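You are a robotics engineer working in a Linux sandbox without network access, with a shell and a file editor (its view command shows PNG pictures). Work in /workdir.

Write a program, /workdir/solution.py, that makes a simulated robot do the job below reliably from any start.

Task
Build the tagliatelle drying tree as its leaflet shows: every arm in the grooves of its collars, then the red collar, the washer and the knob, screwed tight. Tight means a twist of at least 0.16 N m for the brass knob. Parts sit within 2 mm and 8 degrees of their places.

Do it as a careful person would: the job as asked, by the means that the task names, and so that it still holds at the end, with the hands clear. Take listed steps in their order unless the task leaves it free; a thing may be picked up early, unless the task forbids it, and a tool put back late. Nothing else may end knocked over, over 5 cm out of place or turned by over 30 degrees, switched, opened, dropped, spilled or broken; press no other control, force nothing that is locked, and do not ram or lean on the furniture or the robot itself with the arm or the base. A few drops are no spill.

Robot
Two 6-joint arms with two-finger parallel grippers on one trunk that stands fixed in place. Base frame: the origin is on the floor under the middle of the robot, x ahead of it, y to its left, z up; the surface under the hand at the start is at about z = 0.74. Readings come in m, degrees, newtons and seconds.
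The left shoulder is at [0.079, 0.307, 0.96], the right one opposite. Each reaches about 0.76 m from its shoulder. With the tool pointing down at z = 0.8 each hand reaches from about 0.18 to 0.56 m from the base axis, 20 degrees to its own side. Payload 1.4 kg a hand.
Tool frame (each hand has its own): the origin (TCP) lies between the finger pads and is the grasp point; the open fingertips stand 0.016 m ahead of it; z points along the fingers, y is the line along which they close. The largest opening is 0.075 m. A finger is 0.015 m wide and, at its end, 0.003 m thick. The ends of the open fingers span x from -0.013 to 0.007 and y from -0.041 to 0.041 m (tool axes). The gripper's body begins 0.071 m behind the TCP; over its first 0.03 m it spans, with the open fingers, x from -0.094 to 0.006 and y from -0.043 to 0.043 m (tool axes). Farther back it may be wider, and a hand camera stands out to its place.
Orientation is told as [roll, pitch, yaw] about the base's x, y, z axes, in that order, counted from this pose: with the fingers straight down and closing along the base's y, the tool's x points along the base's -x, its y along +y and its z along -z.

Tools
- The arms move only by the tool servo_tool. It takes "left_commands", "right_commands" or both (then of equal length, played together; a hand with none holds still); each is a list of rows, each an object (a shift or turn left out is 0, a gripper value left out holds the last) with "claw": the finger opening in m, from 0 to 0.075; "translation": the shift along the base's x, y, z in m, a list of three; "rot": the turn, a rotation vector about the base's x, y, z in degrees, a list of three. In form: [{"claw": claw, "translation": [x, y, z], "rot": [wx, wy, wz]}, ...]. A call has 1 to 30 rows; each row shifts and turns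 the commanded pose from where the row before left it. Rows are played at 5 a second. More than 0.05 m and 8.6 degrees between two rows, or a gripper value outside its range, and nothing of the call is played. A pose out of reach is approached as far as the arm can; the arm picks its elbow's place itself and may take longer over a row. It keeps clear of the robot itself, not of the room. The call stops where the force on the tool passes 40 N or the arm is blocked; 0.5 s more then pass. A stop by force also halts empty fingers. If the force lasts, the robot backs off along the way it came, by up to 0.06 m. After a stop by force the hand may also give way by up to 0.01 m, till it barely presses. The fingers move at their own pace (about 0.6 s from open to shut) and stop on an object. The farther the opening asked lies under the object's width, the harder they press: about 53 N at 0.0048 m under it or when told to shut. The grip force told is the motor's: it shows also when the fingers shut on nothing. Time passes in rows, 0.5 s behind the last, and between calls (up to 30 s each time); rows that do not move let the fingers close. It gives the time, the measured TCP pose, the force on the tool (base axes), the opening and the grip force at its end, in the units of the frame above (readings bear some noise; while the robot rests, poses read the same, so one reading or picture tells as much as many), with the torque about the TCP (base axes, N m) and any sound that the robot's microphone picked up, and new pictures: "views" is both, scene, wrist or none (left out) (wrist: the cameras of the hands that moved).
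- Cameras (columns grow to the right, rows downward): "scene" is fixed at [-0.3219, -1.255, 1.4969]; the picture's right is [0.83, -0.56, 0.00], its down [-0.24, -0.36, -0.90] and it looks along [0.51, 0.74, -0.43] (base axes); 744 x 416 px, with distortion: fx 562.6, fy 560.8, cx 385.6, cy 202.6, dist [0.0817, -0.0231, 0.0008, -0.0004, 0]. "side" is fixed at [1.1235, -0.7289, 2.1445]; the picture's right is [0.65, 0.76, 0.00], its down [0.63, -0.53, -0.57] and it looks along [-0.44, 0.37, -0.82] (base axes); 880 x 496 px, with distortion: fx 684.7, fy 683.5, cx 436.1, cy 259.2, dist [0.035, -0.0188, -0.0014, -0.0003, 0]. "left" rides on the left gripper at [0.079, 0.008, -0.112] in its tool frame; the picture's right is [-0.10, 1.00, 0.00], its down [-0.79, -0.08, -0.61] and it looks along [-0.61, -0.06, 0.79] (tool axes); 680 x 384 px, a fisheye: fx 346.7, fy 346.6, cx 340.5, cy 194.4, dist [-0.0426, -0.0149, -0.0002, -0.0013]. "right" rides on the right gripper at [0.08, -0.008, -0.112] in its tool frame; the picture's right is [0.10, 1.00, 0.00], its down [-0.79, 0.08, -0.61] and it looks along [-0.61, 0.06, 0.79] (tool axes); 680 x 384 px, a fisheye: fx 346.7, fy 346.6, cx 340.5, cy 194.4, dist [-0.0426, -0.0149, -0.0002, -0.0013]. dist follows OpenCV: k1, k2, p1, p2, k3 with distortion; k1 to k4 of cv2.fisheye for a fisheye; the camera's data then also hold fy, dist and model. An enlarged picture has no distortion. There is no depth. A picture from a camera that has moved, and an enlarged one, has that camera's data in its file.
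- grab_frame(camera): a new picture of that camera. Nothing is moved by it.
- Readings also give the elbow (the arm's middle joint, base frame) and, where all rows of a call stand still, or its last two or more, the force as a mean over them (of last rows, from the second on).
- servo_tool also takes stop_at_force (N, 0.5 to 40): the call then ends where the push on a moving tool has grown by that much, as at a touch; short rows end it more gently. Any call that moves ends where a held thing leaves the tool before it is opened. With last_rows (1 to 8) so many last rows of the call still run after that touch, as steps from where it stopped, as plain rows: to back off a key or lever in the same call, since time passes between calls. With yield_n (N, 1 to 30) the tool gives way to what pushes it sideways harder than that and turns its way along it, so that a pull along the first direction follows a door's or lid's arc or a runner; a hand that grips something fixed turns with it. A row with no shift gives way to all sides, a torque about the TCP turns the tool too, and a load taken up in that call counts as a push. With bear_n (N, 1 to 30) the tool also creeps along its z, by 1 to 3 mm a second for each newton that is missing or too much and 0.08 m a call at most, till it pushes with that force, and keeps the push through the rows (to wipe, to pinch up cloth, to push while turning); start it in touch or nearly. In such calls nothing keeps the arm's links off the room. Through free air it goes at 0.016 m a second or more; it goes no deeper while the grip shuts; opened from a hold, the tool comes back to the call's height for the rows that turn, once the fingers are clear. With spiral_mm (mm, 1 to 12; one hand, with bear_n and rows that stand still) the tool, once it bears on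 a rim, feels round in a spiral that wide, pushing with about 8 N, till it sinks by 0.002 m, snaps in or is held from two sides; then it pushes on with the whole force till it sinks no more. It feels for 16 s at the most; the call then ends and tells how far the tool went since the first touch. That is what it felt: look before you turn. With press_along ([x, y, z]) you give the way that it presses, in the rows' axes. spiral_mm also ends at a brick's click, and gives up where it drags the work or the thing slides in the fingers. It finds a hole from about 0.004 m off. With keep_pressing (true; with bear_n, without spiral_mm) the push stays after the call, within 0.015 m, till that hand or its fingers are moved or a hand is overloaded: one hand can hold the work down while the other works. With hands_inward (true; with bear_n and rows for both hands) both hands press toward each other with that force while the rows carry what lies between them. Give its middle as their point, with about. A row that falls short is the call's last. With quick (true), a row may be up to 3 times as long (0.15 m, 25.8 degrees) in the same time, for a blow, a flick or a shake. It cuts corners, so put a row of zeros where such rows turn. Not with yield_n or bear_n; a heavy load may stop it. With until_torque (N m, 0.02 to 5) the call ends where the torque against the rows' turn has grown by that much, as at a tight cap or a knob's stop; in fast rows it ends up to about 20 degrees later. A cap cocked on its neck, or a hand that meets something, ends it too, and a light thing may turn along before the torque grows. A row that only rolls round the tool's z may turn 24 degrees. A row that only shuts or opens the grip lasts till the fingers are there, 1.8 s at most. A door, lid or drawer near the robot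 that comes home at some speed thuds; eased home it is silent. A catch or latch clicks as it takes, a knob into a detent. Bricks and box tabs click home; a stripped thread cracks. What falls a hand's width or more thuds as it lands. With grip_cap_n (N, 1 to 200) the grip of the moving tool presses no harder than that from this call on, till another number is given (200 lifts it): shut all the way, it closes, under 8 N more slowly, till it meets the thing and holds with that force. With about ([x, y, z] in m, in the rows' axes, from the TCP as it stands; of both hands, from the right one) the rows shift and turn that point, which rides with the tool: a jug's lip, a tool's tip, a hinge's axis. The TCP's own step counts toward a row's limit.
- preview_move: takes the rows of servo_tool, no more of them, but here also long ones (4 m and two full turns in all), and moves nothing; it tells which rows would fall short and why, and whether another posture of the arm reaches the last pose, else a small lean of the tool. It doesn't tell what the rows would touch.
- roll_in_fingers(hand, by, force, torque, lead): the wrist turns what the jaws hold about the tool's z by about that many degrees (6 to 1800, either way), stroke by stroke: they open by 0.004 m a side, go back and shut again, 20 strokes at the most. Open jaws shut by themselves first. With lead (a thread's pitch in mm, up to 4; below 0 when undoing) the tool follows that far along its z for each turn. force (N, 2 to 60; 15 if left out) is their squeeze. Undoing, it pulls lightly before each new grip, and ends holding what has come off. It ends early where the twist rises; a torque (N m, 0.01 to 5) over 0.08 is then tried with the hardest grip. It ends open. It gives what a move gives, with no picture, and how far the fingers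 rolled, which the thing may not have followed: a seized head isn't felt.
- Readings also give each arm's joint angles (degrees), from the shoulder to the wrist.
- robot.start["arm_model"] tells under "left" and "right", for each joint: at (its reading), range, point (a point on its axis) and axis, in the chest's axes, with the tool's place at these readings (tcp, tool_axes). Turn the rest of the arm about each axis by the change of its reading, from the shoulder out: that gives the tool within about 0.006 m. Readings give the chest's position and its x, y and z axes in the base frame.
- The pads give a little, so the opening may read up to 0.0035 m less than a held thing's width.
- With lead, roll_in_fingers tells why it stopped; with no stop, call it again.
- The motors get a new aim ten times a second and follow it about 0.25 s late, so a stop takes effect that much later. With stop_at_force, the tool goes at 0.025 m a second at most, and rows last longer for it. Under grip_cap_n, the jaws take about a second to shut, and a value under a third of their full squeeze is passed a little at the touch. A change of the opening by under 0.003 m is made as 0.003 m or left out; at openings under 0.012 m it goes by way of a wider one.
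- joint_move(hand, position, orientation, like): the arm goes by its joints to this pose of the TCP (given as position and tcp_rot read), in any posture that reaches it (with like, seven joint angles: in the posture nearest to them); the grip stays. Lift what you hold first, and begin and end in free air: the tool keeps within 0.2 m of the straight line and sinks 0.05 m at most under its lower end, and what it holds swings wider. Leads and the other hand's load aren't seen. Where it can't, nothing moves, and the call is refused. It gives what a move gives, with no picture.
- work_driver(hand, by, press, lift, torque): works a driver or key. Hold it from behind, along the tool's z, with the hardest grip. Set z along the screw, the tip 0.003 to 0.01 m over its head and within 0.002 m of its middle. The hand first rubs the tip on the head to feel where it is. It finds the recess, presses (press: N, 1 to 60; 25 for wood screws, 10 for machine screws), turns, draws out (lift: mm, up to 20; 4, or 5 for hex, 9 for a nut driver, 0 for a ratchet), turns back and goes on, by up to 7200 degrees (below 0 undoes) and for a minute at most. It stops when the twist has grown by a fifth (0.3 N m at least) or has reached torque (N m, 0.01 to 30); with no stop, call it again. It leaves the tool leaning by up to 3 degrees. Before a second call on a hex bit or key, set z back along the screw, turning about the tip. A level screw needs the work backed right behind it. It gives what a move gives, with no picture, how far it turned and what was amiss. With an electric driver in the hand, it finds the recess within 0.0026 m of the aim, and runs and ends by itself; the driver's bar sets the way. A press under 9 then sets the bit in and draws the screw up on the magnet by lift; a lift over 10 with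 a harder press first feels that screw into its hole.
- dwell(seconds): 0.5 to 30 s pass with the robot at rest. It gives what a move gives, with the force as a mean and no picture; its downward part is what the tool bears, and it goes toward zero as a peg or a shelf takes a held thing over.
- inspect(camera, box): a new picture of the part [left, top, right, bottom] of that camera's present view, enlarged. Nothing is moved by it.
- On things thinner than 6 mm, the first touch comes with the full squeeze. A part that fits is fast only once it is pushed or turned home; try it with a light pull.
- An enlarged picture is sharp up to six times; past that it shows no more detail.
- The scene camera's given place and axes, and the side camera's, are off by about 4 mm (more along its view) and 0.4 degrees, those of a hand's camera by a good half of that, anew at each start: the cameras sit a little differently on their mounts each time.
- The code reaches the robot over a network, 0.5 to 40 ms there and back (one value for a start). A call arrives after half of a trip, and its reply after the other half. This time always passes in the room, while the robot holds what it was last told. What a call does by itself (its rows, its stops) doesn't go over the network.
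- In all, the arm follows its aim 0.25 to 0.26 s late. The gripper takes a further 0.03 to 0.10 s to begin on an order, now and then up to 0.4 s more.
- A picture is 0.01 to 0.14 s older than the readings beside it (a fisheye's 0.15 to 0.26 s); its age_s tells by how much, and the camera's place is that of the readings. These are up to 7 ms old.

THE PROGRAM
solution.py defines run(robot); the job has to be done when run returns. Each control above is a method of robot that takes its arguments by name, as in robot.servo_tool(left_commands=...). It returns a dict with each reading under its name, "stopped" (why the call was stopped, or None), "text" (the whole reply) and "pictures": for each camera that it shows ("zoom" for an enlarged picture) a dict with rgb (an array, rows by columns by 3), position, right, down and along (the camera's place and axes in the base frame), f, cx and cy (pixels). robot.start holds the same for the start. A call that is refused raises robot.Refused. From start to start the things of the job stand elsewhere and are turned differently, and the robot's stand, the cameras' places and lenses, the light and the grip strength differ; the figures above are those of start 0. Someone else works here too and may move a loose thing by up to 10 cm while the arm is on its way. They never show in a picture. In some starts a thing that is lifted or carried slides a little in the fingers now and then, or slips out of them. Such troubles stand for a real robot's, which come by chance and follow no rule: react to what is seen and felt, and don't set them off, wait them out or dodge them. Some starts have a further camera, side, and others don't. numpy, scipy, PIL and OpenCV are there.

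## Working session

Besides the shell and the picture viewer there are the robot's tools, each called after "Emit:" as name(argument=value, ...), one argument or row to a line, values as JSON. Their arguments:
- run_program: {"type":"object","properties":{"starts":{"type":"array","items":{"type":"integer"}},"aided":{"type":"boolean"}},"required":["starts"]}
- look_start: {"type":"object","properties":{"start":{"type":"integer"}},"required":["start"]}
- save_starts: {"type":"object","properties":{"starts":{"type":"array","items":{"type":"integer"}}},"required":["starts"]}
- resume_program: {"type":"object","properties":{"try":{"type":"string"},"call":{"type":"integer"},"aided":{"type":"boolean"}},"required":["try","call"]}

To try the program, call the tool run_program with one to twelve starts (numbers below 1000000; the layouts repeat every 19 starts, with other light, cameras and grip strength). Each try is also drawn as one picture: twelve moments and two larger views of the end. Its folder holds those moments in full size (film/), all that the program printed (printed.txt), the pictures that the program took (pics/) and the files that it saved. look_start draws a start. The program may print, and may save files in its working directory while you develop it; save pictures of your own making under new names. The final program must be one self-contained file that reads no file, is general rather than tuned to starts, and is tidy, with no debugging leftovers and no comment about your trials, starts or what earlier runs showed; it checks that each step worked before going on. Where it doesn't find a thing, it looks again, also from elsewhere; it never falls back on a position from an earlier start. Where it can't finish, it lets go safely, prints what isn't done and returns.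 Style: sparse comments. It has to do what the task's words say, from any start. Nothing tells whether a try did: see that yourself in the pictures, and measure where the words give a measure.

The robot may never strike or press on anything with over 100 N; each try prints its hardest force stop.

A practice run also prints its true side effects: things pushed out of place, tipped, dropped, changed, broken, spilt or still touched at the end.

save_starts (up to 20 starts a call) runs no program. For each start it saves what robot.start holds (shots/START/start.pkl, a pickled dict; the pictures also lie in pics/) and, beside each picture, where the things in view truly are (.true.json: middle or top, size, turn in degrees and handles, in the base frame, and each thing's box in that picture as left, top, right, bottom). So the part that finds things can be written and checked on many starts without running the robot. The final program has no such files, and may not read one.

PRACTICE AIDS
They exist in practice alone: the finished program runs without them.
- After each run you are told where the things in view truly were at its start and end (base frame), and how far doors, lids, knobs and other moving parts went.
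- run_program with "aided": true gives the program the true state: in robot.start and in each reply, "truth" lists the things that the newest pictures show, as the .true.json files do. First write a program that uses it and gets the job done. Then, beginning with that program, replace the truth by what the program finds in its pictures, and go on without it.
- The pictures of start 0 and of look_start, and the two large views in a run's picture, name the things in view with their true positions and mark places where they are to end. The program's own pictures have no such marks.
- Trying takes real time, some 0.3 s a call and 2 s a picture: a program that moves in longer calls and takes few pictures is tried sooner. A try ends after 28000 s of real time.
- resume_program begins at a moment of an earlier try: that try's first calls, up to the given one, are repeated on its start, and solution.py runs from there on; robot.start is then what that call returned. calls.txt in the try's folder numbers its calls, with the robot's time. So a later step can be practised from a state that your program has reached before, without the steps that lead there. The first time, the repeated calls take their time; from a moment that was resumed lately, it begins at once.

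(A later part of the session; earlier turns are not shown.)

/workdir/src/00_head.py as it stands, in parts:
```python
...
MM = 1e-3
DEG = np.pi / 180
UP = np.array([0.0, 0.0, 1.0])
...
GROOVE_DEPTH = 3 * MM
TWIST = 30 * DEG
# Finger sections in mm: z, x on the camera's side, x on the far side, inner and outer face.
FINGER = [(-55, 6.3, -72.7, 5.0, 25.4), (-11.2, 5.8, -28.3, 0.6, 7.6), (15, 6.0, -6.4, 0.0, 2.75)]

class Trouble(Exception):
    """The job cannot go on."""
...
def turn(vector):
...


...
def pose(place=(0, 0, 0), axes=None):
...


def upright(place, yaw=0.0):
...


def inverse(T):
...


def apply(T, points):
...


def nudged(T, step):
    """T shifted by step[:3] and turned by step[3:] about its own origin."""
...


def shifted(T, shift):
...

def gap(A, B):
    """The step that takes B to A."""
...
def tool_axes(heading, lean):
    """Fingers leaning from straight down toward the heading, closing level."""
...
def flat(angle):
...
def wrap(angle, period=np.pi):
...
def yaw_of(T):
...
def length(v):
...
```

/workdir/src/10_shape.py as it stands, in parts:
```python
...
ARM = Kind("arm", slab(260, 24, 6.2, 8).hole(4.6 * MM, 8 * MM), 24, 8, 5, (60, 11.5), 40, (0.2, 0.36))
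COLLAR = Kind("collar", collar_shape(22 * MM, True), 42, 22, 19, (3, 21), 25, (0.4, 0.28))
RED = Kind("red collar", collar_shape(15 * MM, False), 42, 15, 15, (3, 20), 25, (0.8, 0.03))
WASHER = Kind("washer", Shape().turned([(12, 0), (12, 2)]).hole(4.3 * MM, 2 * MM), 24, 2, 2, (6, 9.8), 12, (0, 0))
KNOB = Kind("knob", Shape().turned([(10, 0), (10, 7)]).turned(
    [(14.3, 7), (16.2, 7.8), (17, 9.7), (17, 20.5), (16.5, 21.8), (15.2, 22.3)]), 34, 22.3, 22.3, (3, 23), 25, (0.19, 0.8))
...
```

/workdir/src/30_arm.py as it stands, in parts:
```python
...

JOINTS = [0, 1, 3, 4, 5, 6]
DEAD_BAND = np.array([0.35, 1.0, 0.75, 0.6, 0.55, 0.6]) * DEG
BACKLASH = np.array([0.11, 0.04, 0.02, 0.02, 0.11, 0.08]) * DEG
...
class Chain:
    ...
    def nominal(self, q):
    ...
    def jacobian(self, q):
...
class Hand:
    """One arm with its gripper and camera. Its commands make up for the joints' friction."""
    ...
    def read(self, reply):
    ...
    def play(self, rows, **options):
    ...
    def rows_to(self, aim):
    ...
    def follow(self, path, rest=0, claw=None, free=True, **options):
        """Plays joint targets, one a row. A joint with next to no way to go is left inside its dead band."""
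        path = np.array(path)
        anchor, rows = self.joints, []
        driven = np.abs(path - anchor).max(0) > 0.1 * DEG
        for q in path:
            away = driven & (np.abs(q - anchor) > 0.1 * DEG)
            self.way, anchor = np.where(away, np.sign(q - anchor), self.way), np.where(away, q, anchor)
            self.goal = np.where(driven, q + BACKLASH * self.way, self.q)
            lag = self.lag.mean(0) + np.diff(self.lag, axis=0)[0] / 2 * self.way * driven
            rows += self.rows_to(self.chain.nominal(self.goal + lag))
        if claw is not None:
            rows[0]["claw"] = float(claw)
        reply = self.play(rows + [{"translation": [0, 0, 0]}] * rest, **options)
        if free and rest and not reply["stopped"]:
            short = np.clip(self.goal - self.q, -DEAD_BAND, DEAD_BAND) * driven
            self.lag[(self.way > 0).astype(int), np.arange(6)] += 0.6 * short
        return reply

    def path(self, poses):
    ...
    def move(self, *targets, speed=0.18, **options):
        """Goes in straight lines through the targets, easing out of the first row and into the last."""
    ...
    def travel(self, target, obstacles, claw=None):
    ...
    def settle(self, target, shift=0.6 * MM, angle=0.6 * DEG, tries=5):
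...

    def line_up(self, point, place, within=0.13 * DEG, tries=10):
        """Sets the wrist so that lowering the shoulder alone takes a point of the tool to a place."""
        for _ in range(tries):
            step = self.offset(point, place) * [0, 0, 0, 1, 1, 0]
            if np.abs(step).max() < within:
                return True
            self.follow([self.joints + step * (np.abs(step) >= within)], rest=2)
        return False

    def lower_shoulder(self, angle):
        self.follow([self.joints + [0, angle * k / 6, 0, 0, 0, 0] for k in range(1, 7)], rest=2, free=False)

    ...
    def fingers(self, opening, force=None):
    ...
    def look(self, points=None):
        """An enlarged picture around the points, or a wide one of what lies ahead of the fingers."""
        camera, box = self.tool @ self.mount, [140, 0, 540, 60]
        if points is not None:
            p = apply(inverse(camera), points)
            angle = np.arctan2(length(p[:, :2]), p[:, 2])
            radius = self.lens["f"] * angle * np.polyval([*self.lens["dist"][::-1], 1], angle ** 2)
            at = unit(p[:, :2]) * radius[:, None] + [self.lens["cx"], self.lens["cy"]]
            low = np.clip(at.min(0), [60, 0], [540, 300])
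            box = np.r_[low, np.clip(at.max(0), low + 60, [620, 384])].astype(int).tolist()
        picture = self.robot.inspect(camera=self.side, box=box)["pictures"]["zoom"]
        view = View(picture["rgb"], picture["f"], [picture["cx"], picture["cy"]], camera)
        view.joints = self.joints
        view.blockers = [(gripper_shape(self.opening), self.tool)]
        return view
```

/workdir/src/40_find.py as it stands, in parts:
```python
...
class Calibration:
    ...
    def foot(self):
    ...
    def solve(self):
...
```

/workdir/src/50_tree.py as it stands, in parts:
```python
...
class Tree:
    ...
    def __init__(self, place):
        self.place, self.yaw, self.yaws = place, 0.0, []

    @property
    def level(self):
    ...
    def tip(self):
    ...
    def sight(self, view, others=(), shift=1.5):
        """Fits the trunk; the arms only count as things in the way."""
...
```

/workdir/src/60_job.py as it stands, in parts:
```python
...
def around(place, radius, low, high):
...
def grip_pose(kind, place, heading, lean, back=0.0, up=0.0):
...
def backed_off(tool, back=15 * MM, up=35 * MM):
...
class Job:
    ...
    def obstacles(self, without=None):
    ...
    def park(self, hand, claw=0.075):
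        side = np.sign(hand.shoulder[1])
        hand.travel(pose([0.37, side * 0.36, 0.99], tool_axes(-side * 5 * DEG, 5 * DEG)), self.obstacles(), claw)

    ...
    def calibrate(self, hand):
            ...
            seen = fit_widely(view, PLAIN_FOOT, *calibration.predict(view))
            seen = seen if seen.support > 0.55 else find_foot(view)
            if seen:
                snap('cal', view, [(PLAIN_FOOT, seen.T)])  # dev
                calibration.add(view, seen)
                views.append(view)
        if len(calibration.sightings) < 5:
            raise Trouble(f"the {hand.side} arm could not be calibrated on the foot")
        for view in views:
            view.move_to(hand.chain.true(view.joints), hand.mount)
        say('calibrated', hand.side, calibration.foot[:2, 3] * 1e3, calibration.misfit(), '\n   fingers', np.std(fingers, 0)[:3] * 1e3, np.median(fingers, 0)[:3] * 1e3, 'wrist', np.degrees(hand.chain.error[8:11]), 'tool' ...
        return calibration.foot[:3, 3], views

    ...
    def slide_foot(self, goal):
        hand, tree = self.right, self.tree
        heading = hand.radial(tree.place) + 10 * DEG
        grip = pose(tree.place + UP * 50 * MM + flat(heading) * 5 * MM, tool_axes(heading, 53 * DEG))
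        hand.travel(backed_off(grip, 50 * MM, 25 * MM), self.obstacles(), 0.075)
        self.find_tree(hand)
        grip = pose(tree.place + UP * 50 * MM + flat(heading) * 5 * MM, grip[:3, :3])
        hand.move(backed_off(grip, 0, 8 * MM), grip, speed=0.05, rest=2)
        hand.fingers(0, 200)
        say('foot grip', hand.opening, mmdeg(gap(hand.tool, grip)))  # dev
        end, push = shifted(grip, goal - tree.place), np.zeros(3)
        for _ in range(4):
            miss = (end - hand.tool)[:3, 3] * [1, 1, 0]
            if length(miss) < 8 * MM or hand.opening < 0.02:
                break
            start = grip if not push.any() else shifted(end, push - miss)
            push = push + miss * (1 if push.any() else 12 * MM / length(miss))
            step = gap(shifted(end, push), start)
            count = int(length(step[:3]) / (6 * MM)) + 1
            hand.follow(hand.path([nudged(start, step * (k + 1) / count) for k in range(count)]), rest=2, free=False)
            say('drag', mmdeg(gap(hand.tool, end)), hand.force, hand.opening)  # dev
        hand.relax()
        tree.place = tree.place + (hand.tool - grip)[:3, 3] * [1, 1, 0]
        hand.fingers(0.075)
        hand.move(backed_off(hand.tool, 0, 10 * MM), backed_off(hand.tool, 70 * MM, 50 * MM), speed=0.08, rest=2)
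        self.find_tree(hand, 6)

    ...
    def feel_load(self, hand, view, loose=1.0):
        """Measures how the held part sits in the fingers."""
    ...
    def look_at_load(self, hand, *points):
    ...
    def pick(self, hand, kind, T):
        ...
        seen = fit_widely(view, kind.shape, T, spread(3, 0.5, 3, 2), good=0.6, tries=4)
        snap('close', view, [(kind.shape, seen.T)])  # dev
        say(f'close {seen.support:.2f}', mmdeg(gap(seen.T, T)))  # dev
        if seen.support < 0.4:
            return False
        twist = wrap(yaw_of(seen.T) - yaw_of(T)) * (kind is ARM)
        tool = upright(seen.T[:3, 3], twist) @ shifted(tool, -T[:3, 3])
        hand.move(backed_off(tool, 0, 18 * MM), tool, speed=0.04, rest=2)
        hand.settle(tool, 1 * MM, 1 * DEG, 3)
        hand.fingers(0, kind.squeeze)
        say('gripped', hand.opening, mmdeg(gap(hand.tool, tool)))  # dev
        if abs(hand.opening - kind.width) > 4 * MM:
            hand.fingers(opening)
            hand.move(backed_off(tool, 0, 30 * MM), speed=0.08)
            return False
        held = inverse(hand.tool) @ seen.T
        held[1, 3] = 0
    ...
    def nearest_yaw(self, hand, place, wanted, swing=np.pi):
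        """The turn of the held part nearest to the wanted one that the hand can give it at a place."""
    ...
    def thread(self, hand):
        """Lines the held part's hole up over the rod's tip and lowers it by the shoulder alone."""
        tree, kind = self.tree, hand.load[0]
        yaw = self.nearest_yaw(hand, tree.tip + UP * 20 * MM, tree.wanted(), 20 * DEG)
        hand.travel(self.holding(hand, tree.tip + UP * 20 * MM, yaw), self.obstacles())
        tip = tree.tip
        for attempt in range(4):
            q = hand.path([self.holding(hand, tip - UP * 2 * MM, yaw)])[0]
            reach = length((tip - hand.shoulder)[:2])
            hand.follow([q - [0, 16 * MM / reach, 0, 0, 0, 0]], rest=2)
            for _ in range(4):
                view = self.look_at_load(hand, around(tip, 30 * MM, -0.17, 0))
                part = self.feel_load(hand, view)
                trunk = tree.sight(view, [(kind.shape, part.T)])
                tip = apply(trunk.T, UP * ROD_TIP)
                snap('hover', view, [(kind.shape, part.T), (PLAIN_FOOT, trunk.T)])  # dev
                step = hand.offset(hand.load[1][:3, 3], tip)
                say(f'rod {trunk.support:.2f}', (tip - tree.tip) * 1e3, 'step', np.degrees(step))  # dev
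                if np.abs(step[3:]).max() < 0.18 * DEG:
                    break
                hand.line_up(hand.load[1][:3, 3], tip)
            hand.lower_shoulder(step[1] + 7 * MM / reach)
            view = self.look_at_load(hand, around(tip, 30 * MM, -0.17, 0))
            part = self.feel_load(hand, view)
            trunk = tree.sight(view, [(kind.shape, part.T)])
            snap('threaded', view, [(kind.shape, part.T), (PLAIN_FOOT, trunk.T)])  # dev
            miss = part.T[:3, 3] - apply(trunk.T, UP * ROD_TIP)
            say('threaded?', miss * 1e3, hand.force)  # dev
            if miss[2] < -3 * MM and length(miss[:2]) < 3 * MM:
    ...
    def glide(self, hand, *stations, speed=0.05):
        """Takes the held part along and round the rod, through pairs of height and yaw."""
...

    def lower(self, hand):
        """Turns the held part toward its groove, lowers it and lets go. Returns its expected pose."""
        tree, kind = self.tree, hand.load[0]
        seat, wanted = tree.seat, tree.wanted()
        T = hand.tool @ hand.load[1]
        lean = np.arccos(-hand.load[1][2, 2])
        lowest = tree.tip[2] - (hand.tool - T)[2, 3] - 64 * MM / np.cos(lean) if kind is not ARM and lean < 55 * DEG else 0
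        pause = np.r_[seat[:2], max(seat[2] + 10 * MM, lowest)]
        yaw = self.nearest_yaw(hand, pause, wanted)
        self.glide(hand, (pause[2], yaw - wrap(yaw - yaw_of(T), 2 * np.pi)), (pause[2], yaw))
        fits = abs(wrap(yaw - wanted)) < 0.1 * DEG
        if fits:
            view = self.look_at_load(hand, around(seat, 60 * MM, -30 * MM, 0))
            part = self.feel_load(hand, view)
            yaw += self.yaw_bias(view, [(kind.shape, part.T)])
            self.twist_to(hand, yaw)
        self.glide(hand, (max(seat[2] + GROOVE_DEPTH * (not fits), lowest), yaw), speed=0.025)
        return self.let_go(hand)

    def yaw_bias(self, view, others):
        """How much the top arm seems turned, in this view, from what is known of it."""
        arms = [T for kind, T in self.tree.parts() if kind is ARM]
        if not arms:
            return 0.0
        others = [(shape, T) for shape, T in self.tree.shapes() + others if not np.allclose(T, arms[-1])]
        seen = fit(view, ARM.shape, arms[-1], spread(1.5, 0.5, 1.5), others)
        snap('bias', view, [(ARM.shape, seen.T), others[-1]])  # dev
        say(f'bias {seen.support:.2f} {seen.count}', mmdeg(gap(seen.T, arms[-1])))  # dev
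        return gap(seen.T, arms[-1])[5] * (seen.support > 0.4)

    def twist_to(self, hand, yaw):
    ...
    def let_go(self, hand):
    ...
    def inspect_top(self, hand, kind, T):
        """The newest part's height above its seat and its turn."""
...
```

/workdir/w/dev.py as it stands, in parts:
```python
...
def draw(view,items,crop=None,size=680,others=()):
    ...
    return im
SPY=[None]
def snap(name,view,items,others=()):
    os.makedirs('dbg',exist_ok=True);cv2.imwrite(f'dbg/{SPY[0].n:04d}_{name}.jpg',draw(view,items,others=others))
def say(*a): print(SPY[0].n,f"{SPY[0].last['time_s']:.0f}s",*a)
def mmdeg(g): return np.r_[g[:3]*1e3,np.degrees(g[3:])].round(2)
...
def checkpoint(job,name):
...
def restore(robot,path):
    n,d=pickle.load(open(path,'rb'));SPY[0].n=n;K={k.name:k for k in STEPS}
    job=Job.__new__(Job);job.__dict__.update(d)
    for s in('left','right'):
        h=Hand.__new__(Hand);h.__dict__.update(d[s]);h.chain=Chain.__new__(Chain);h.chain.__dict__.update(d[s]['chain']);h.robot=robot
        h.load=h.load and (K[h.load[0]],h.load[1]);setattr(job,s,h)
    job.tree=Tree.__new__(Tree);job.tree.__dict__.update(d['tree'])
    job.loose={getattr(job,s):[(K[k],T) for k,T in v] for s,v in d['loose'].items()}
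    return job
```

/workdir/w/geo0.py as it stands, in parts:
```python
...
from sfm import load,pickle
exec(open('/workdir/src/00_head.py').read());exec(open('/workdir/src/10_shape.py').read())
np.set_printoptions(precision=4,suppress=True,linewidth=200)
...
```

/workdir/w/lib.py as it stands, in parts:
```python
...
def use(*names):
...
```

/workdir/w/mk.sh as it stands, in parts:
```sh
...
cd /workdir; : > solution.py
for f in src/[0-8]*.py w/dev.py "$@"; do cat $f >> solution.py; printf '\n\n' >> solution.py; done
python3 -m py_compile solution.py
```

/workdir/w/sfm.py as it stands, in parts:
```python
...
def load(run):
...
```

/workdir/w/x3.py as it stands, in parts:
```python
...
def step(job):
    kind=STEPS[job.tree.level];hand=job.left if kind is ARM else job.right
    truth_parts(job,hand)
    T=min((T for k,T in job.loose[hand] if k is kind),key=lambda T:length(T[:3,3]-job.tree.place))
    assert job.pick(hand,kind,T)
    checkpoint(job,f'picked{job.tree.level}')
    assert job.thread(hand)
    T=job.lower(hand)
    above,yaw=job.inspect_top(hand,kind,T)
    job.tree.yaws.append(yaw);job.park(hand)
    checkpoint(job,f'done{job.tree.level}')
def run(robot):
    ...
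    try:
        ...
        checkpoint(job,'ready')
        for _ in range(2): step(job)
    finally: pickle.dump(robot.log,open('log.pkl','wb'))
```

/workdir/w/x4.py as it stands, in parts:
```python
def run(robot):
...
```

```bash
cd /workdir; python3 - <<'E'
p='src/30_arm.py';s=open(p).read()
a=s.index('    def line_up(');b=s.index('    def lower_shoulder')
s=s[:a]+'''    def nudge(self, step):
        """Small joint steps. Joints stick, so each is shaken into place with a fading swing."""
        goal, shaken = self.q + step, (step != 0) * DEAD_BAND
        rows = []
        for swing in (2.8, -2.4, 2.1, -1.85, 1.6, -1.4, 1.2, -1.0):
            rows += self.rows_to(self.chain.nominal(goal + swing * shaken)) + [STILL]
        self.way = np.where(step != 0, 0, self.way)
        self.play(rows + self.rows_to(self.chain.nominal(goal)) + [STILL])

'''+s[b:]
s=s.replace('[{"translation": [0, 0, 0]}] * rest','[STILL] * rest').replace('JOINTS = [0, 1, 3, 4, 5, 6]','JOINTS = [0, 1, 3, 4, 5, 6]\nSTILL = {"translation": [0, 0, 0]}')
s=s.replace('DEAD_BAND = np.array([0.35, 1.0, 0.75, 0.6, 0.55, 0.6])','DEAD_BAND = np.array([0.3, 0.9, 0.75, 0.75, 0.6, 0.5])')
s=s.replace('+= 0.6 * short','+= 0.3 * short')
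open(p,'w').write(s)

p='src/60_job.py';s=open(p).read()
a=s.index("        for view in views:\n            view.move_to");b=s.index("        say('calibrated'")
blk=s[a:b];s=s[:a]+s[b:];s=s.replace("        return calibration.foot[:3, 3], views",blk+"        return calibration.foot[:3, 3], views")
s=s.replace("grip = pose(tree.place + UP * 50 * MM + flat(heading) * 5 * MM, tool_axes(heading, 53 * DEG))","offset = UP * 50 * MM - flat(heading) * 6 * MM\n        grip = pose(tree.place + offset, tool_axes(heading, 56 * DEG))")
s=s.replace("grip = pose(tree.place + UP * 50 * MM + flat(heading) * 5 * MM, grip[:3, :3])","grip = pose(tree.place + offset, grip[:3, :3])")
s=s.replace("hand.settle(tool, 1 * MM, 1 * DEG, 3)","hand.settle(tool, 1.5 * MM, 1.5 * DEG, 2)")
s=s.replace('''            hand.follow([q - [0, 16 * MM / reach, 0, 0, 0, 0]], rest=2)
            for _ in range(4):''','''            hand.follow(np.linspace(hand.joints, q - [0, 16 * MM / reach, 0, 0, 0, 0], 7)[1:], rest=3)
            for _ in range(5):''')
s=s.replace('''                if np.abs(step[3:]).max() < 0.18 * DEG:
                    break
                hand.line_up(hand.load[1][:3, 3], tip)''','''                off = np.abs(step) * [0, 0, 0, 1, 1, 0] > (0.25 if kind in (COLLAR, RED) else 0.16) * DEG
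                if not off.any():
                    break
                hand.nudge(step * off)''')
a=s.index('    def lower(');b=s.index('    def yaw_bias')
s=s[:a]+'''    def lean_back(self, hand):
        """Pivots the fingers on a collar that the rod holds upright, so that the rod passes the gripper's body."""
        kind, held = hand.load
        T = hand.tool @ held
        axis, middle = hand.tool[:3, 1], pose(apply(T, [0, 0, 14 * MM]))
        pivoted = lambda angle: middle @ pose(axes=turn(-axis * angle)) @ inverse(middle) @ start
        start, angle = hand.tool, STEEP - np.arccos(-held[2, 2])
        hand.fingers(0, 5)
        hand.follow(hand.path(map(pivoted, [*np.linspace(0, angle + 3 * DEG, 8)[1:], angle + 3 * DEG, angle])), rest=2, free=False)
        hand.fingers(0, kind.squeeze)
        hand.load = (kind, inverse(hand.tool) @ T)
        say('pivot', mmdeg(gap(hand.tool, pivoted(angle))), hand.force, hand.opening)  # dev
        view = self.look_at_load(hand)
        seen = self.feel_load(hand, view, 1.5)
        snap('pivot', view, [(kind.shape, seen.T)])  # dev

    def lower(self, hand):
        """Turns the held part toward its groove, lowers it and lets go. Returns its expected pose."""
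        tree, kind = self.tree, hand.load[0]
        seat, wanted = tree.seat, tree.wanted()
        if kind is COLLAR and tree.level < 4 and np.arccos(-hand.load[1][2, 2]) < STEEP - 3 * DEG:
            self.glide(hand, (tree.tip[2] - 70 * MM, yaw_of(hand.tool @ hand.load[1])))
            self.lean_back(hand)
        now = yaw_of(hand.tool @ hand.load[1])
        if kind is WASHER:
            self.glide(hand, (seat[2] + 6 * MM, now), speed=0.025)
            return self.let_go(hand)
        pause = seat + UP * 9 * MM
        yaw = self.nearest_yaw(hand, pause, wanted)
        self.glide(hand, (pause[2], yaw - wrap(yaw - now, 2 * np.pi)), (pause[2], yaw))
        fits = abs(wrap(yaw - wanted)) < 0.1 * DEG
        if fits:
            view = self.look_at_load(hand, around(seat, 60 * MM, -30 * MM, 0))
            part = self.feel_load(hand, view)
            yaw += self.yaw_bias(view, [(kind.shape, part.T)])
            self.twist_to(hand, yaw)
        self.glide(hand, (seat[2] + GROOVE_DEPTH * (not fits) - 0.5 * MM, yaw), speed=0.02)
        return self.let_go(hand)

    def grip_on_rod(self, hand, kind, T, heading, lean):
        tool = grip_pose(kind, T[:3, 3], heading, lean)
        hand.travel(backed_off(tool, 25 * MM, 20 * MM), self.obstacles(), kind.width + 0.02)
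        view = hand.look(around(T[:3, 3], 60 * MM, -40 * MM, 35 * MM))
        shift = (apply(self.tree.sight(view, [(kind.shape, T)]).T, T[:3, 3] - self.tree.place) - T[:3, 3])
        hand.move(backed_off(shifted(tool, shift), 0, 8 * MM), shifted(tool, shift), speed=0.04, rest=2)
        hand.fingers(0, kind.squeeze)
        say('regrip', shift * 1e3, hand.opening, mmdeg(gap(hand.tool, shifted(tool, shift))))  # dev
        hand.load = (kind, inverse(hand.tool) @ shifted(T, shift))

    def reseat(self, kind, T):
        """Takes the newest part again with the hand that can turn it farthest toward its groove."""
        tree, options = self.tree, []
        twist = wrap(tree.wanted() - yaw_of(T))
        lean = STEEP if kind is COLLAR and tree.level < 4 else 45 * DEG
        for hand in (self.left, self.right) if kind is ARM else (self.right,):
            radial = hand.radial(tree.place)
            heading = radial + (wrap(yaw_of(T) - radial) if kind is ARM else np.clip(-twist / 2, -0.6, 0.6))
            reaches = lambda angle: hand.reaches(grip_pose(kind, T[:3, 3] + UP * 10 * MM, heading + angle, lean))
            if reaches(0):
                left_over = min(abs(twist - angle) for angle in np.linspace(0, twist, 12) if reaches(angle))
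                options.append((left_over + 0.01 * abs(wrap(heading + twist - radial)), heading, hand))
        if not options:
            raise Trouble(f"the {kind.name} cannot be reached on the rod")
        _, heading, hand = min(options, key=lambda option: option[0])
        other = self.left if hand is self.right else self.right
        self.park(other)
        self.grip_on_rod(hand, kind, T, heading, lean)
        return hand

'''+s[b:]
s=s.replace('''        hand.travel(pose([0.37, side * 0.36, 0.99], tool_axes(-side * 5 * DEG, 5 * DEG)), self.obstacles(), claw)''','''        rest = pose([0.37, side * 0.36, 0.99], tool_axes(-side * 5 * DEG, 5 * DEG))
        if length(gap(rest, hand.tool)) > 0.04:
            hand.travel(rest, self.obstacles(), claw)''')
s+='''
    def stroke(self, hand, place, start, end, lean, step=5, **options):
        headings = np.linspace(start, end, int(abs(end - start) / (step * DEG)) + 2)[1:]
        poses = [grip_pose(KNOB, place, heading, lean) for heading in headings]
        reply = hand.follow(hand.path(poses), free=False, **options)
        return reply, gap(hand.tool, poses[-1])
'''
open(p,'w').write(s)
p='src/00_head.py';s=open(p).read();s=s.replace("TWIST = 30 * DEG\n","TWIST = 30 * DEG\nSTEEP = 55.5 * DEG\n");open(p,'w').write(s)
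p='w/x3.py';s=open(p).read()
s=s.replace('''    T=job.lower(hand)
    above,yaw=job.inspect_top(hand,kind,T)
''','''    if kind is KNOB: checkpoint(job,'knob');return
    for _ in range(4):
        T=job.lower(hand)
        above,yaw=job.inspect_top(hand,kind,T)
        if kind is WASHER or above<1.5*MM and abs(wrap(yaw-job.tree.wanted()))<4*DEG: break
        hand=job.reseat(kind,upright(job.tree.seat+UP*3*MM*(above>1.5*MM),yaw))
''').replace('range(2)','range(14)')
open(p,'w').write(s)
p='w/dev.py';s=open(p).read()
s=s.replace("""cv2.imwrite(f'dbg/{SPY[0].n:04d}_{name}.jpg',draw(view,items,others=others))""","""cv2.imwrite(f'dbg/{SPY[0].n:04d}_{name}.jpg',draw(view,items,others=others))
    os.makedirs('views',exist_ok=True);pickle.dump(dict(jpg=cv2.imencode('.jpg',view.rgb,[cv2.IMWRITE_JPEG_QUALITY,97,cv2.IMWRITE_JPEG_SAMPLING_FACTOR,cv2.IMWRITE_JPEG_SAMPLING_FACTOR_444])[1],focal=view.focal,centre=view.centre,camera=view.camera,tool=view.blockers[0][1],opening=view.opening,poses=[T for _,T in items],truth=SPY[0].truth,tree=TREE and dict(TREE[-1].__dict__)),open(f'views/{SPY[0].n:04d}_{name}.pkl','wb'))""").replace("SPY=[None]","SPY=[None];TREE=[]").replace("job.tree.__dict__.update(d['tree'])","job.tree.__dict__.update(d['tree']);TREE.append(job.tree)")
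open(p,'w').write(s)
p='src/30_arm.py';s=open(p).read();s=s.replace("        view.joints = self.joints\n","        view.joints = self.joints\n        view.opening = self.opening  # dev\n");open(p,'w').write(s)
p='src/50_tree.py';s=open(p).read();s=s.replace("place, 0.0, []\n","place, 0.0, []\n        TREE.append(self)  # dev\n");open(p,'w').write(s)
E
w/mk.sh w/x3.py
```

```text
(no output)
```

Emit:
run_program(
  starts=[5],
  aided=true,
)

```text
start 5: the program crashed; ended at 234 s after 121 calls; force stops 1, the hardest at 40 N; side effects: tree arm6 is still touched; picture: runs/015_start5/film.png
truly, at the start (base frame, m): marble tree foot middle [0.586, 0.01, 0.876], turned -64.0 degrees; drying arm middle [0.533, 0.423, 0.761], turned 1.0 degrees; drying arm middle [0.534, 0.375, 0.761], turned 1.0 degrees; drying arm middle [0.535, 0.327, 0.761], turned 1.0 degrees; drying arm middle [0.535, 0.279, 0.761], turned 1.0 degrees; drying arm middle [0.536, 0.231, 0.761], turned 1.0 degrees; drying arm middle [0.537, 0.183, 0.761], turned 1.0 degrees; grooved collar middle [0.687, -0.223, 0.751], turned -176.0 degrees; grooved collar middle [0.682, -0.315, 0.751], turned -136.0 degrees; grooved collar middle [0.515, -0.167, 0.756], turned -110.0 degrees; grooved collar middle [0.515, -0.235, 0.756], turned -15.0 degrees; grooved collar middle [0.432, -0.185, 0.756], turned -176.0 degrees; red top collar middle [0.587, -0.167, 0.752], turned -70.0 degrees; wide washer middle [0.443, -0.235, 0.755], turned -90.0 degrees; brass knob middle [0.423, -0.279, 0.756], turned 170.0 degrees; collar tray middle [0.515, -0.235, 0.748], turned -90.0 degrees
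truly, at the end (base frame, m): marble tree foot middle [0.507, -0.014, 0.877], turned -88.0 degrees; drying arm middle [0.533, 0.423, 0.761], turned 1.0 degrees; drying arm middle [0.534, 0.375, 0.761], turned 1.0 degrees; drying arm middle [0.535, 0.327, 0.761], turned 1.0 degrees; drying arm middle [0.535, 0.279, 0.761], turned 1.0 degrees; drying arm middle [0.536, 0.231, 0.761], turned 1.0 degrees; drying arm middle [0.5, -0.012, 1.031], turned -55.0 degrees; grooved collar middle [0.687, -0.223, 0.751], turned -176.0 degrees; grooved collar middle [0.682, -0.315, 0.751], turned -136.0 degrees; grooved collar middle [0.515, -0.167, 0.756], turned -110.0 degrees; grooved collar middle [0.515, -0.235, 0.756], turned -15.0 degrees; grooved collar middle [0.432, -0.185, 0.756], turned -176.0 degrees; red top collar middle [0.587, -0.167, 0.752], turned -70.0 degrees; wide washer middle [0.443, -0.235, 0.755], turned -90.0 degrees; brass knob middle [0.423, -0.279, 0.756], turned 170.0 degrees; collar tray middle [0.515, -0.235, 0.748], turned -90.0 degrees
7 0.27 2.06] step [ 0.    1.25  0.   -1.48 -0.02  0.  ]
92 177s load 0.67 [ 0.01 -0.01 -0.    0.08 -0.   -0.02] tilt 0.7 open 0.0231
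92 177s threaded? [-4.88  1.5  -0.61] [-5.5  2.   0.9]
95 181s load 0.66 [ 0.12 -0.11 -0.05 -0.05 -0.02 -0.06] tilt 1.5 open 0.0231
95 181s rod 0.80 [-0.47 -1.01  0.08] step [ 0.    1.71  0.    0.32 -0.69  0.  ]
97 185s load 0.68 [-0.09  0.1   0.03 -0.04  0.03  0.04] tilt 0.3 open 0.0231
97 185s rod 0.77 [ 1.48 -0.08  1.59] step [ 0.    1.6   0.   -1.61  0.06  0.  ]
99 190s load 0.67 [-0.04 -0.    0.01  0.07  0.01 -0.01] tilt 0.3 open 0.0231
99 190s rod 0.78 [ 1.47 -0.17  1.52] step [ 0.    1.63  0.   -1.62  0.03  0.  ]
101 194s load 0.67 [ 0.03 -0.02 -0.01 -0.07 -0.   -0.01] tilt 0.4 open 0.0231
101 194s rod 0.76 [1.81 0.07 1.66] step [ 0.    1.66  0.   -1.58 -0.02  0.  ]
103 198s load 0.67 [ 0.07 -0.04 -0.03  0.06 -0.   -0.02] tilt 0.4 open 0.0231
103 198s rod 0.76 [ 1.4   0.77 -0.29] step [ 0.    1.81  0.   -1.02  0.1   0.  ]
106 204s load 0.67 [-0.01 -0.    0.09 -0.17 -0.08  0.  ] tilt 1.6 open 0.0231
106 204s threaded? [-5.13  1.27 -0.5 ] [-6.8  3.5  0.1]
109 209s load 0.67 [ 0.03 -0.05 -0.    0.24 -0.01 -0.04] tilt 1.5 open 0.0231
109 209s rod 0.76 [ 0.14 -0.95  0.46] step [ 0.    1.4   0.   -0.26 -0.92  0.  ]
111 213s load 0.68 [-0.06  0.02  0.   -0.12  0.03  0.01] tilt 0.6 open 0.0231
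111 213s rod 0.78 [ 1.36 -0.25  1.4 ] step [ 0.    1.26  0.   -1.21  0.25  0.  ]
113 217s load 0.68 [ 0.09 -0.   -0.03 -0.05 -0.01 -0.  ] tilt 0.6 open 0.0231
113 217s rod 0.76 [2.08 0.32 1.32] step [ 0.    1.26  0.   -1.47  0.39  0.  ]
115 222s load 0.68 [-0.01 -0.01 -0.   -0.01  0.01 -0.01] tilt 0.7 open 0.0231
115 222s rod 0.78 [2.14 0.65 1.08] step [ 0.    1.27  0.   -1.32  0.5   0.  ]
117 226s load 0.68 [-0.02  0.    0.    0.    0.01 -0.  ] tilt 0.7 open 0.0231
117 226s rod 0.77 [1.89 0.25 1.14] step [ 0.    1.28  0.   -1.26  0.22  0.  ]
120 232s load 0.68 [-0.08 -0.01  0.15  0.06 -0.11 -0.01] tilt 0.7 open 0.0231
120 232s threaded? [-4.3   0.13 -0.7 ] [-4.5  2.2  1.6]
Traceback (most recent call last):
  File "solution.py", line 1389, in run
    for _ in range(14): step(job)
                        ~~~~^^^^^
  File "solution.py", line 1374, in step
    assert job.thread(hand)
           ~~~~~~~~~~^^^^^^
AssertionError
```

```bash
cd /workdir; head -48 runs/015_start5/printed.txt; python3 w/jl.py 015_start5 left 60 84
```

```text
19 32s calibrated right [583.09  18.02] [2.06 5.92 3.82 6.12 3.72 4.04 3.24 1.32 4.59] 
   fingers [0.06 0.13 0.04] [-4.35  1.93  4.3 ] wrist [5.98 1.39 0.1 ] tool [-0.21  0.26 -0.33]
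19 32s foot to [ 0.5  -0.    0.74] from [0.58 0.02 0.74]
21 34s tree 0.93 [ 0.03  0.16 -3.33] [('marble', [0.586, 0.01, 0.876], 0.74, -64.0, 0)]
23 38s foot grip 0.0364 [-0.16  1.64  2.25  0.26 -0.14 -0.08]
24 43s drag [  9.67 -20.75   3.4    0.68  -1.74  -6.23] [12.4 -0.2 -7.8] 0.0313
25 46s drag [  7.74 -17.85   2.18  -0.09  -1.74  -8.26] [ -1.3 -15.6   6.1] 0.0313
26 48s drag [-1.61  2.58  2.88 -1.1  -1.47 -9.01] [ -2.  -12.8   4.4] 0.0316
30 53s tree 0.90 [ 8.32  2.79 -2.08] [('marble', [0.507, -0.014, 0.877], 0.74, -88.0, 0)]
49 86s calibrated left [509.31  -8.39] [1.04 0.71 2.68 3.39 0.16 4.13 0.15 0.47 2.04] 
   fingers [0.13 0.14 0.14] [-0.53  3.49 -1.35] wrist [-3.44  2.52  0.06] tool [-0.28 -0.05  0.01]
  [stop 50 stopped in row 22 (left hand): the force on the tool passed its limit at 40 N (the readings are from after the stop); the commanded pose is now the measured one ]
51 93s groove 0.74 -86.84676394001526 [('marble', [0.507, -0.014, 0.877], 0.74, -88.0, 0)]
53 100s groove 0.70 -86.73822060001756 [('marble', [0.507, -0.014, 0.877], 0.74, -88.0, 0)]
53 100s checkpoint ready
56 105s arm 0.91 [-1.52  3.74  0.57  0.15 -0.05  0.43]
56 105s arm 0.91 [-1.92  3.49  1.53  0.01  0.01  0.45]
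56 105s arm 0.92 [-1.71  3.5   1.   -0.11 -0.01  0.39]
56 105s arm 0.85 [-0.28  3.16 -0.05 -0.25 -0.06  0.42]
56 105s arm 0.76 [-0.24  3.19 -0.27 -0.2   0.    0.27]
56 105s arm 0.78 [-0.3   3.6  -0.04 -0.13  0.1   0.23]
56 105s grasp [ 0.12 13.61 42.    0.    0.    0.04  7.97]
58 110s close 0.75 [-0.42 -1.51 -1.49 -0.47 -0.14  0.18]
62 116s gripped 0.0231 [-1.07  1.29 -1.03 -0.08  0.29 -0.05]
64 118s load 0.69 [ 1.54  0.77  1.16  1.01 -0.04  0.46] tilt 0.4 open 0.0231
64 118s checkpoint picked0
67 126s load 0.67 [ 0.25 -0.07 -0.02  0.05  0.01 -0.06] tilt 0.5 open 0.0231
67 126s rod 0.74 [0.43 0.01 0.25] step [ 0.    1.21  0.   -0.86 -0.12  0.  ]
69 130s load 0.67 [-0.02 -0.03 -0.03  0.    0.02 -0.03] tilt 0.3 open 0.0231
69 130s rod 0.73 [0.66 1.28 0.11] step [ 0.    1.08  0.   -1.28 -0.01  0.  ]
71 134s load 0.67 [ 0.01 -0.02  0.   -0.03  0.   -0.02] tilt 0.5 open 0.0231
71 134s rod 0.73 [ 1.49  2.2  -0.15] step [ 0.    1.11  0.   -1.54 -0.03  0.  ]
73 138s load 0.67 [ 0.02  0.   -0.01  0.02  0.   -0.01] tilt 0.5 open 0.0231
73 138s rod 0.73 [1.74 2.2  0.12] step [ 0.    1.1   0.   -1.69 -0.02  0.  ]
75 143s load 0.67 [-0.07 -0.01  0.01 -0.04  0.02 -0.02] tilt 0.4 open 0.0231
75 143s rod 0.74 [ 1.36  2.22 -0.14] step [ 0.    1.12  0.   -1.46 -0.03  0.  ]
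78 149s load 0.68 [ 0.06 -0.12  0.62 -0.08 -0.64 -0.1 ] tilt 0.8 open 0.0231
78 149s threaded? [-4.9   2.14 -0.63] [-7.3  2.7 -0.5]
81 154s load 0.67 [ 0.02 -0.1  -0.01  0.03 -0.   -0.06] tilt 1.2 open 0.0231
81 154s rod 0.73 [-0.27 -1.11  0.66] step [ 0.    1.31  0.   -0.81 -1.09  0.  ]
83 158s load 0.68 [-0.03  0.08 -0.    0.    0.01  0.03] tilt 0.4 open 0.0231
83 158s rod 0.75 [ 1.45 -0.1   2.21] step [ 0.    1.2   0.   -1.58  0.06  0.  ]
85 162s load 0.68 [ 0.   -0.03 -0.01 -0.04  0.   -0.02] tilt 0.9 open 0.0231
85 162s rod 0.76 [1.4  0.48 0.12] step [ 0.    1.41  0.   -0.91  0.14  0.  ]
87 166s load 0.68 [ 0.02 -0.02 -0.01  0.04  0.01 -0.01] tilt 0.3 open 0.0231
87 166s rod 0.74 [1.71 0.43 2.25] step [ 0.    1.19  0.   -1.65  0.04  0.  ]
89 170s load 0.67 [-0.04 -0.    0.01 -0.06  0.01 -0.01] tilt 0.6 open 0.0231
89 170s rod 0.75 [1.97 0.27 2.06] step [ 0.    1.25  0.   -1.48 -0.02  0.  ]
60 3 cmd-before [ 0.7   0.03 -1.6  -1.19  1.82  0.19] moved [ 0.16  0.01 -0.49 -0.21  0.   -0.01] cmd-after [ 0.54  0.02 -1.12 -0.98  1.82  0.19]
61 3 cmd-before [ 0.16  0.03 -0.35 -0.27  2.    0.19] moved [-0.16 -0.03  0.05 -0.02  0.16  0.02] cmd-after [ 0.32  0.07 -0.4  -0.26  1.83  0.17]
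62 1 cmd-before [ 0.32  0.07 -0.4  -0.26  1.83  0.17] moved [ 0.01 -0.    0.02 -0.01  0.19 -0.03] cmd-after [ 0.3   0.07 -0.41 -0.25  1.64  0.2 ]
63 6 cmd-before [ 0.67 -5.79 -1.75  5.33  1.77  0.19] moved [ 0.06 -4.47 -0.23  4.86 -0.06  0.03] cmd-after [ 0.61 -1.32 -1.53  0.47  1.84  0.16]
65 24 cmd-before [  9.69  -3.84 -55.64  62.22 -29.18 -34.82] moved [  9.14  -4.42 -57.08  64.85 -30.12 -35.  ] cmd-after [ 0.55  0.58  1.45 -2.63  0.94  0.17]
66 9 cmd-before [ 0.18 -4.71  8.08 -8.35 -1.24 -1.14] moved [-0.13 -2.84  6.92 -5.86 -1.09 -1.22] cmd-after [ 0.31 -1.88  1.17 -2.49 -0.15  0.08]
68 18 cmd-before [ 0.   -0.    0.   -0.86  0.    0.  ] moved [-0.08  0.12 -0.1   0.67  0.04  0.02] cmd-after [ 0.08 -0.12  0.1  -1.53 -0.04 -0.02]
70 18 cmd-before [ 0.   -0.    0.   -1.28  0.    0.  ] moved [-0.14  0.01  0.01  0.22 -0.03 -0.05] cmd-after [ 0.14 -0.01 -0.01 -1.5   0.03  0.05]
72 18 cmd-before [ 0.    0.   -0.   -1.54  0.    0.  ] moved [-0.04  0.04 -0.08  0.17 -0.1   0.  ] cmd-after [ 0.04 -0.04  0.08 -1.71  0.1  -0.  ]
74 18 cmd-before [ 0.   -0.    0.   -1.69  0.    0.  ] moved [ 0.01  0.    0.   -0.17 -0.02 -0.04] cmd-after [-0.01 -0.   -0.   -1.52  0.02  0.04]
76 18 cmd-before [-0.   -0.    0.   -1.46  0.    0.  ] moved [-0.    0.02 -0.03  0.2  -0.02 -0.02] cmd-after [ 0.   -0.02  0.03 -1.66  0.02  0.02]
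77 8 cmd-before [ 0.18  3.04 -0.22 -0.48  0.55  0.18] moved [ 0.09  1.16 -0.52  0.16  0.13  0.  ] cmd-after [ 0.09  1.88  0.3  -0.64  0.42  0.18]
79 8 cmd-before [ 0.18 -3.66 -0.22 -0.48  0.55  0.18] moved [-0.   -1.82  0.31  0.33 -0.22  0.07] cmd-after [ 0.18 -1.84 -0.53 -0.82  0.77  0.11]
80 9 cmd-before [ 0.68  1.54 -0.22 -3.25  2.37  1.09] moved [ 0.35  0.73 -0.12 -1.14  1.6   0.12] cmd-after [ 0.32  0.81 -0.1  -2.11  0.77  0.97]
82 18 cmd-before [-0.    0.    0.   -0.81 -1.09  0.  ] moved [-0.21  0.03 -0.07  0.61 -1.38 -0.18] cmd-after [ 0.21 -0.03  0.07 -1.42  0.29  0.18]
84 18 cmd-before [ 0.    0.   -0.   -1.58  0.    0.  ] moved [-0.04 -0.01 -0.02 -0.52 -0.03 -0.01] cmd-after [ 0.04  0.01  0.02 -1.06  0.03  0.01]
```

```bash
cd /workdir; python3 w/jl.py 015_start5 left 44 58; python3 - <<'E'
import pickle
for n,name,k,r in pickle.load(open('/workdir/runs/015_start5/log.pkl','rb')):
    if n in (48,50,52): print(n,len(k['left_commands']),r['text'][:1500],'\n')
E
python3 w/mont.py w/m1.png 3 0.6 runs/015_start5/dbg/00{49,51,53}_*.jpg
```

```text
44 8 cmd-before [ 8.57 -7.65  2.87 -7.93 21.09 33.42] moved [ 8.25 -6.41  2.4  -7.11 20.59 32.56] cmd-after [ 0.32 -1.24  0.47 -0.82  0.5   0.86]
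46 8 cmd-before [ 8.75  6.42 -1.29  6.07 21.67 33.66] moved [ 8.3   5.17 -0.29  5.63 20.81 32.83] cmd-after [ 0.44  1.26 -1.01  0.45  0.86  0.83]
48 15 cmd-before [ -8.89 -14.48  48.3  -56.19 -21.84 -33.  ] moved [ -8.74 -12.91  47.25 -54.96 -21.6  -32.4 ] cmd-after [-0.15 -1.57  1.06 -1.23 -0.23 -0.6 ]
50 23 cmd-before [ -3.36  25.9  -57.53  58.87 -10.4  -26.84] moved [ -3.38  25.86 -57.45  58.83 -10.47 -26.89] cmd-after [ 0.03  0.04 -0.08  0.05  0.07  0.05]
52 23 cmd-before [ 8.13  1.63 -0.12 -2.32 24.03 53.7 ] moved [ 7.74 -1.09  2.13 -2.19 22.68 52.98] cmd-after [ 0.39  2.72 -2.25 -0.13  1.35  0.72]
54 20 cmd-before [-46.5  -25.53  21.29  23.69 -12.62 -40.07] moved [-46.85 -24.18  20.63  23.88 -12.54 -40.  ] cmd-after [ 0.35 -1.35  0.66 -0.19 -0.08 -0.07]
57 20 cmd-before [ 28.09   9.23  44.65 -89.62  15.48  29.96] moved [ 27.27   7.94  44.67 -88.63  13.75  28.99] cmd-after [ 0.82  1.29 -0.01 -0.99  1.73  0.97]
48 15 time_s: 86.4
left_position: [0.4441, 0.0381, 0.8887]
left_tcp_rot: [-3.9, -46.9, -33.6]
left_force: [5.1, -4.5, -1.0]
left_mean force: [5.23, -4.53, -0.88]
left_moment: [0.03, 0.1, 0.1]
left_opening: 0.0751
left_grasp_force: 0.0
left_joint angles: [32.7, 18.0, 0.0, 115.8, -0.7, 85.5, -0.6]
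left_elbow: [0.1449, 0.245, 1.211]
right_position: [0.3765, -0.3768, 0.9989]
right_tcp_rot: [0.1, -11.5, 5.1]
right_force: [0.5, 0.5, -2.4]
right_mean force: [0.47, 0.39, -1.74]
right_moment: [-0.04, -0.04, -0.05]
right_opening: 0.0745
right_grasp_force: 0.0
right_joint angles: [-13.1, 10.9, 0.0, 87.3, 70.8, 86.4, -17.9]
right_elbow: [0.1281, -0.3161, 1.2191]
left joints allow a turn about the tool's z of: [120.0, -120.0]
chest position: [0.0001, 0.0002, 0.9598]
chest axes: [[1.0, 0.0, 0.0], [0.0, 1.0, 0.0], [0.0, 0.0, 1.0]]
head pan, tilt: [5.9, 56.0] 

50 23 time_s: 93.1
left_position: [0.4834, 0.0351, 0.9181]
left_tcp_rot: [-3.8, -24.2, -58.6]
left_force: [-0.5, -0.3, -0.4]
left_moment: [0.0, -0.08, 0.05]
left_opening: 0.0751
left_grasp_force: 0.0
left_joint angles: [29.3, 43.8, 0.0, 58.4, 58.2, 75.0, -27.5]
left_elbow: [0.2369, 0.201, 1.15]
right_position: [0.3767, -0.3769, 0.999]
right_tcp_rot: [0.0, -11.6, 5.1]
right_force: [-0.1, 0.1, -0.6]
right_moment: [-0.01, -0.02, -0.01]
right_opening: 0.0745
right_grasp_force: 0.1
right_joint angles: [-13.1, 10.9, 0.0, 87.4, 70.7, 86.4, -17.9]
right_elbow: [0.1281, -0.3161, 1.2191]
left joints allow a turn about the tool's z of: [90.0, -150.0]
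chest position: [0.0001, 0.0002, 0.9598]
chest axes: [[1.0, 0.0, 0.0], [0.0, 1.0, 0.0], [0.0, 0.0, 1.0]]
head pan, tilt: [5.9, 56.0]
stops so far: 1, the hardest at 40 N
stopped in row 22 (left hand): the force on the tool passed its limit at 40 N (the readings are from after the stop); the commanded pose is now the measured one 

52 23 time_s: 99.7
left_position: [0.4609, 0.0013, 0.9163]
left_tcp_rot: [-2.5, -22.0, -9.7]
left_force: [-9.8, 7.3, -0.7]
left_mean force: [-9.23, 7.55, -0.3]
left_moment: [-0.03, -0.18, -0.07]
left_opening: 0.0751
left_grasp_force: 0.1
left_joint angles: [37.1, 42.7, 0.0, 60.5, 56.0, 97.7, 25.5]
left_elbow: [0.219, 0.1801, 1.1541]
right_position: [0.3768, -0.3769, 0.999]
right_tcp_rot: [0.0, -11.6, 5.1]
right_force: [-0.4, 0.4, -0.9]
right_mean force: [-0.39, 0.06, -0.39]
right_moment: [0.0, 0.03, 0.01]
right_opening: 0.0745
right_grasp_force: 0.1
right_joint angles: [-13.1, 10.9, 0.0, 87.4, 70.7, 86.4, -17.9]
right_elbow: [0.1281, -0.3161, 1.2191]
left joints allow a turn about the tool's z of: [150.0, -90.0]
chest position: [0.0, 0.0002, 0.9598]
chest axes: [[1.0, 0.0, 0.0001], [0.0, 1.0, 0.0], [-0.0001, 0.0, 1.0]]
head pan, tilt: [5.9, 56.0]
stops so far: 1, the hardest at 40 N 
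```

View /workdir/w/m1.png

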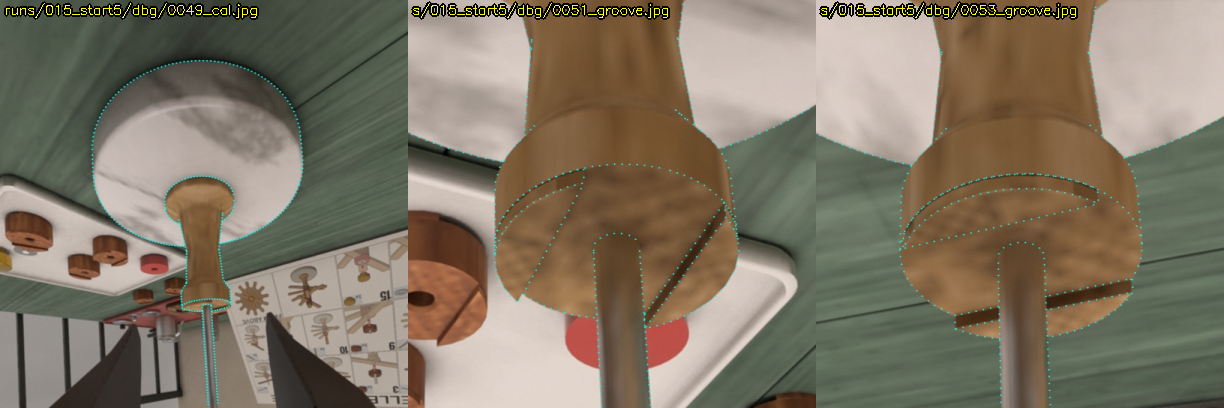

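```bash
cd /workdir; cat > w/kp.py <<'E'
from lib import *
use('00','10','20','30')
np.set_printoptions(precision=2)
def data(run,side):
    st=pickle.load(open(f'/workdir/shots/{int(run.split("start")[1])%19}/start.pkl','rb'))
    class R: start=st
    h=Hand(R,side);aim=h.reading;X=[];Y=[];N=[];P=[]
    for n,name,k,r in pickle.load(open(f'/workdir/runs/{run}/log.pkl','rb')):
        if side+'_commands' not in k: continue
        for row in k[side+'_commands']: aim=nudged(aim,np.r_[row.get('translation',[0,0,0]),np.radians(row.get('rot',[0,0,0]))])
        h.read(r)
        if r['stopped']: aim=h.reading
        q=h.q.copy()
        for _ in range(4): q+=np.linalg.solve(h.chain.jacobian(q),gap(aim,h.chain.nominal(q)))
        F=r.get(side+'_mean force',r[side+'_force'])
        X.append(q-h.q);Y.append(h.chain.jacobian(h.q).T@np.r_[F,r[side+'_moment']]);N.append(n);P.append(h.q)
    return np.array(N),np.array(X),np.array(Y),np.array(P),h
for run in('013_start5','014_start5'):
  for side in('left','right'):
    N,X,Y,P,h=data(run,side)
    k=(X*Y).sum(0)/(X*X).sum(0);print(run,side,k,'res deg',np.degrees(X-Y/k).std(0),np.degrees(X-Y/k).mean(0))
N,X,Y,P,h=data('013_start5','left');k=(X*Y).sum(0)/(X*X).sum(0)
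N,X,Y,P,h=data('015_start5','left')
for n,x,y,q in zip(N,X,Y,P):
    if 44<n<72: print(n,np.degrees(x-y/k),(h.chain.jacobian(q)@(x-y/k))*[1e3,1e3,1e3,57,57,57])
E
python3 w/kp.py
```

```text
013_start5 left [ -55.65   -7.35 -111.65   23.69    1.01  -10.73] res deg [0.21 6.42 0.38 2.68 6.49 0.43] [ 0.   -0.16 -0.2  -0.22 -1.1  -0.09]
013_start5 right [ -70.09  -19.93 -107.25    2.41   -9.26  -10.31] res deg [ 0.26  3.12  0.51 30.4   1.15  0.68] [ 0.03  0.73  0.16 -4.3  -0.08  0.18]Traceback (most recent call last):
  File "/workdir/w/kp.py", line 20, in <module>
    N,X,Y,P,h=data(run,side)
              ~~~~^^^^^^^^^^
  File "/workdir/w/kp.py", line 8, in data
    for n,name,k,r in pickle.load(open(f'/workdir/runs/{run}/log.pkl','rb')):
                                  ~~~~^^^^^^^^^^^^^^^^^^^^^^^^^^^^^^^^^^^^^
FileNotFoundError: [Errno 2] No such file or directory: '/workdir/runs/014_start5/log.pkl'
```

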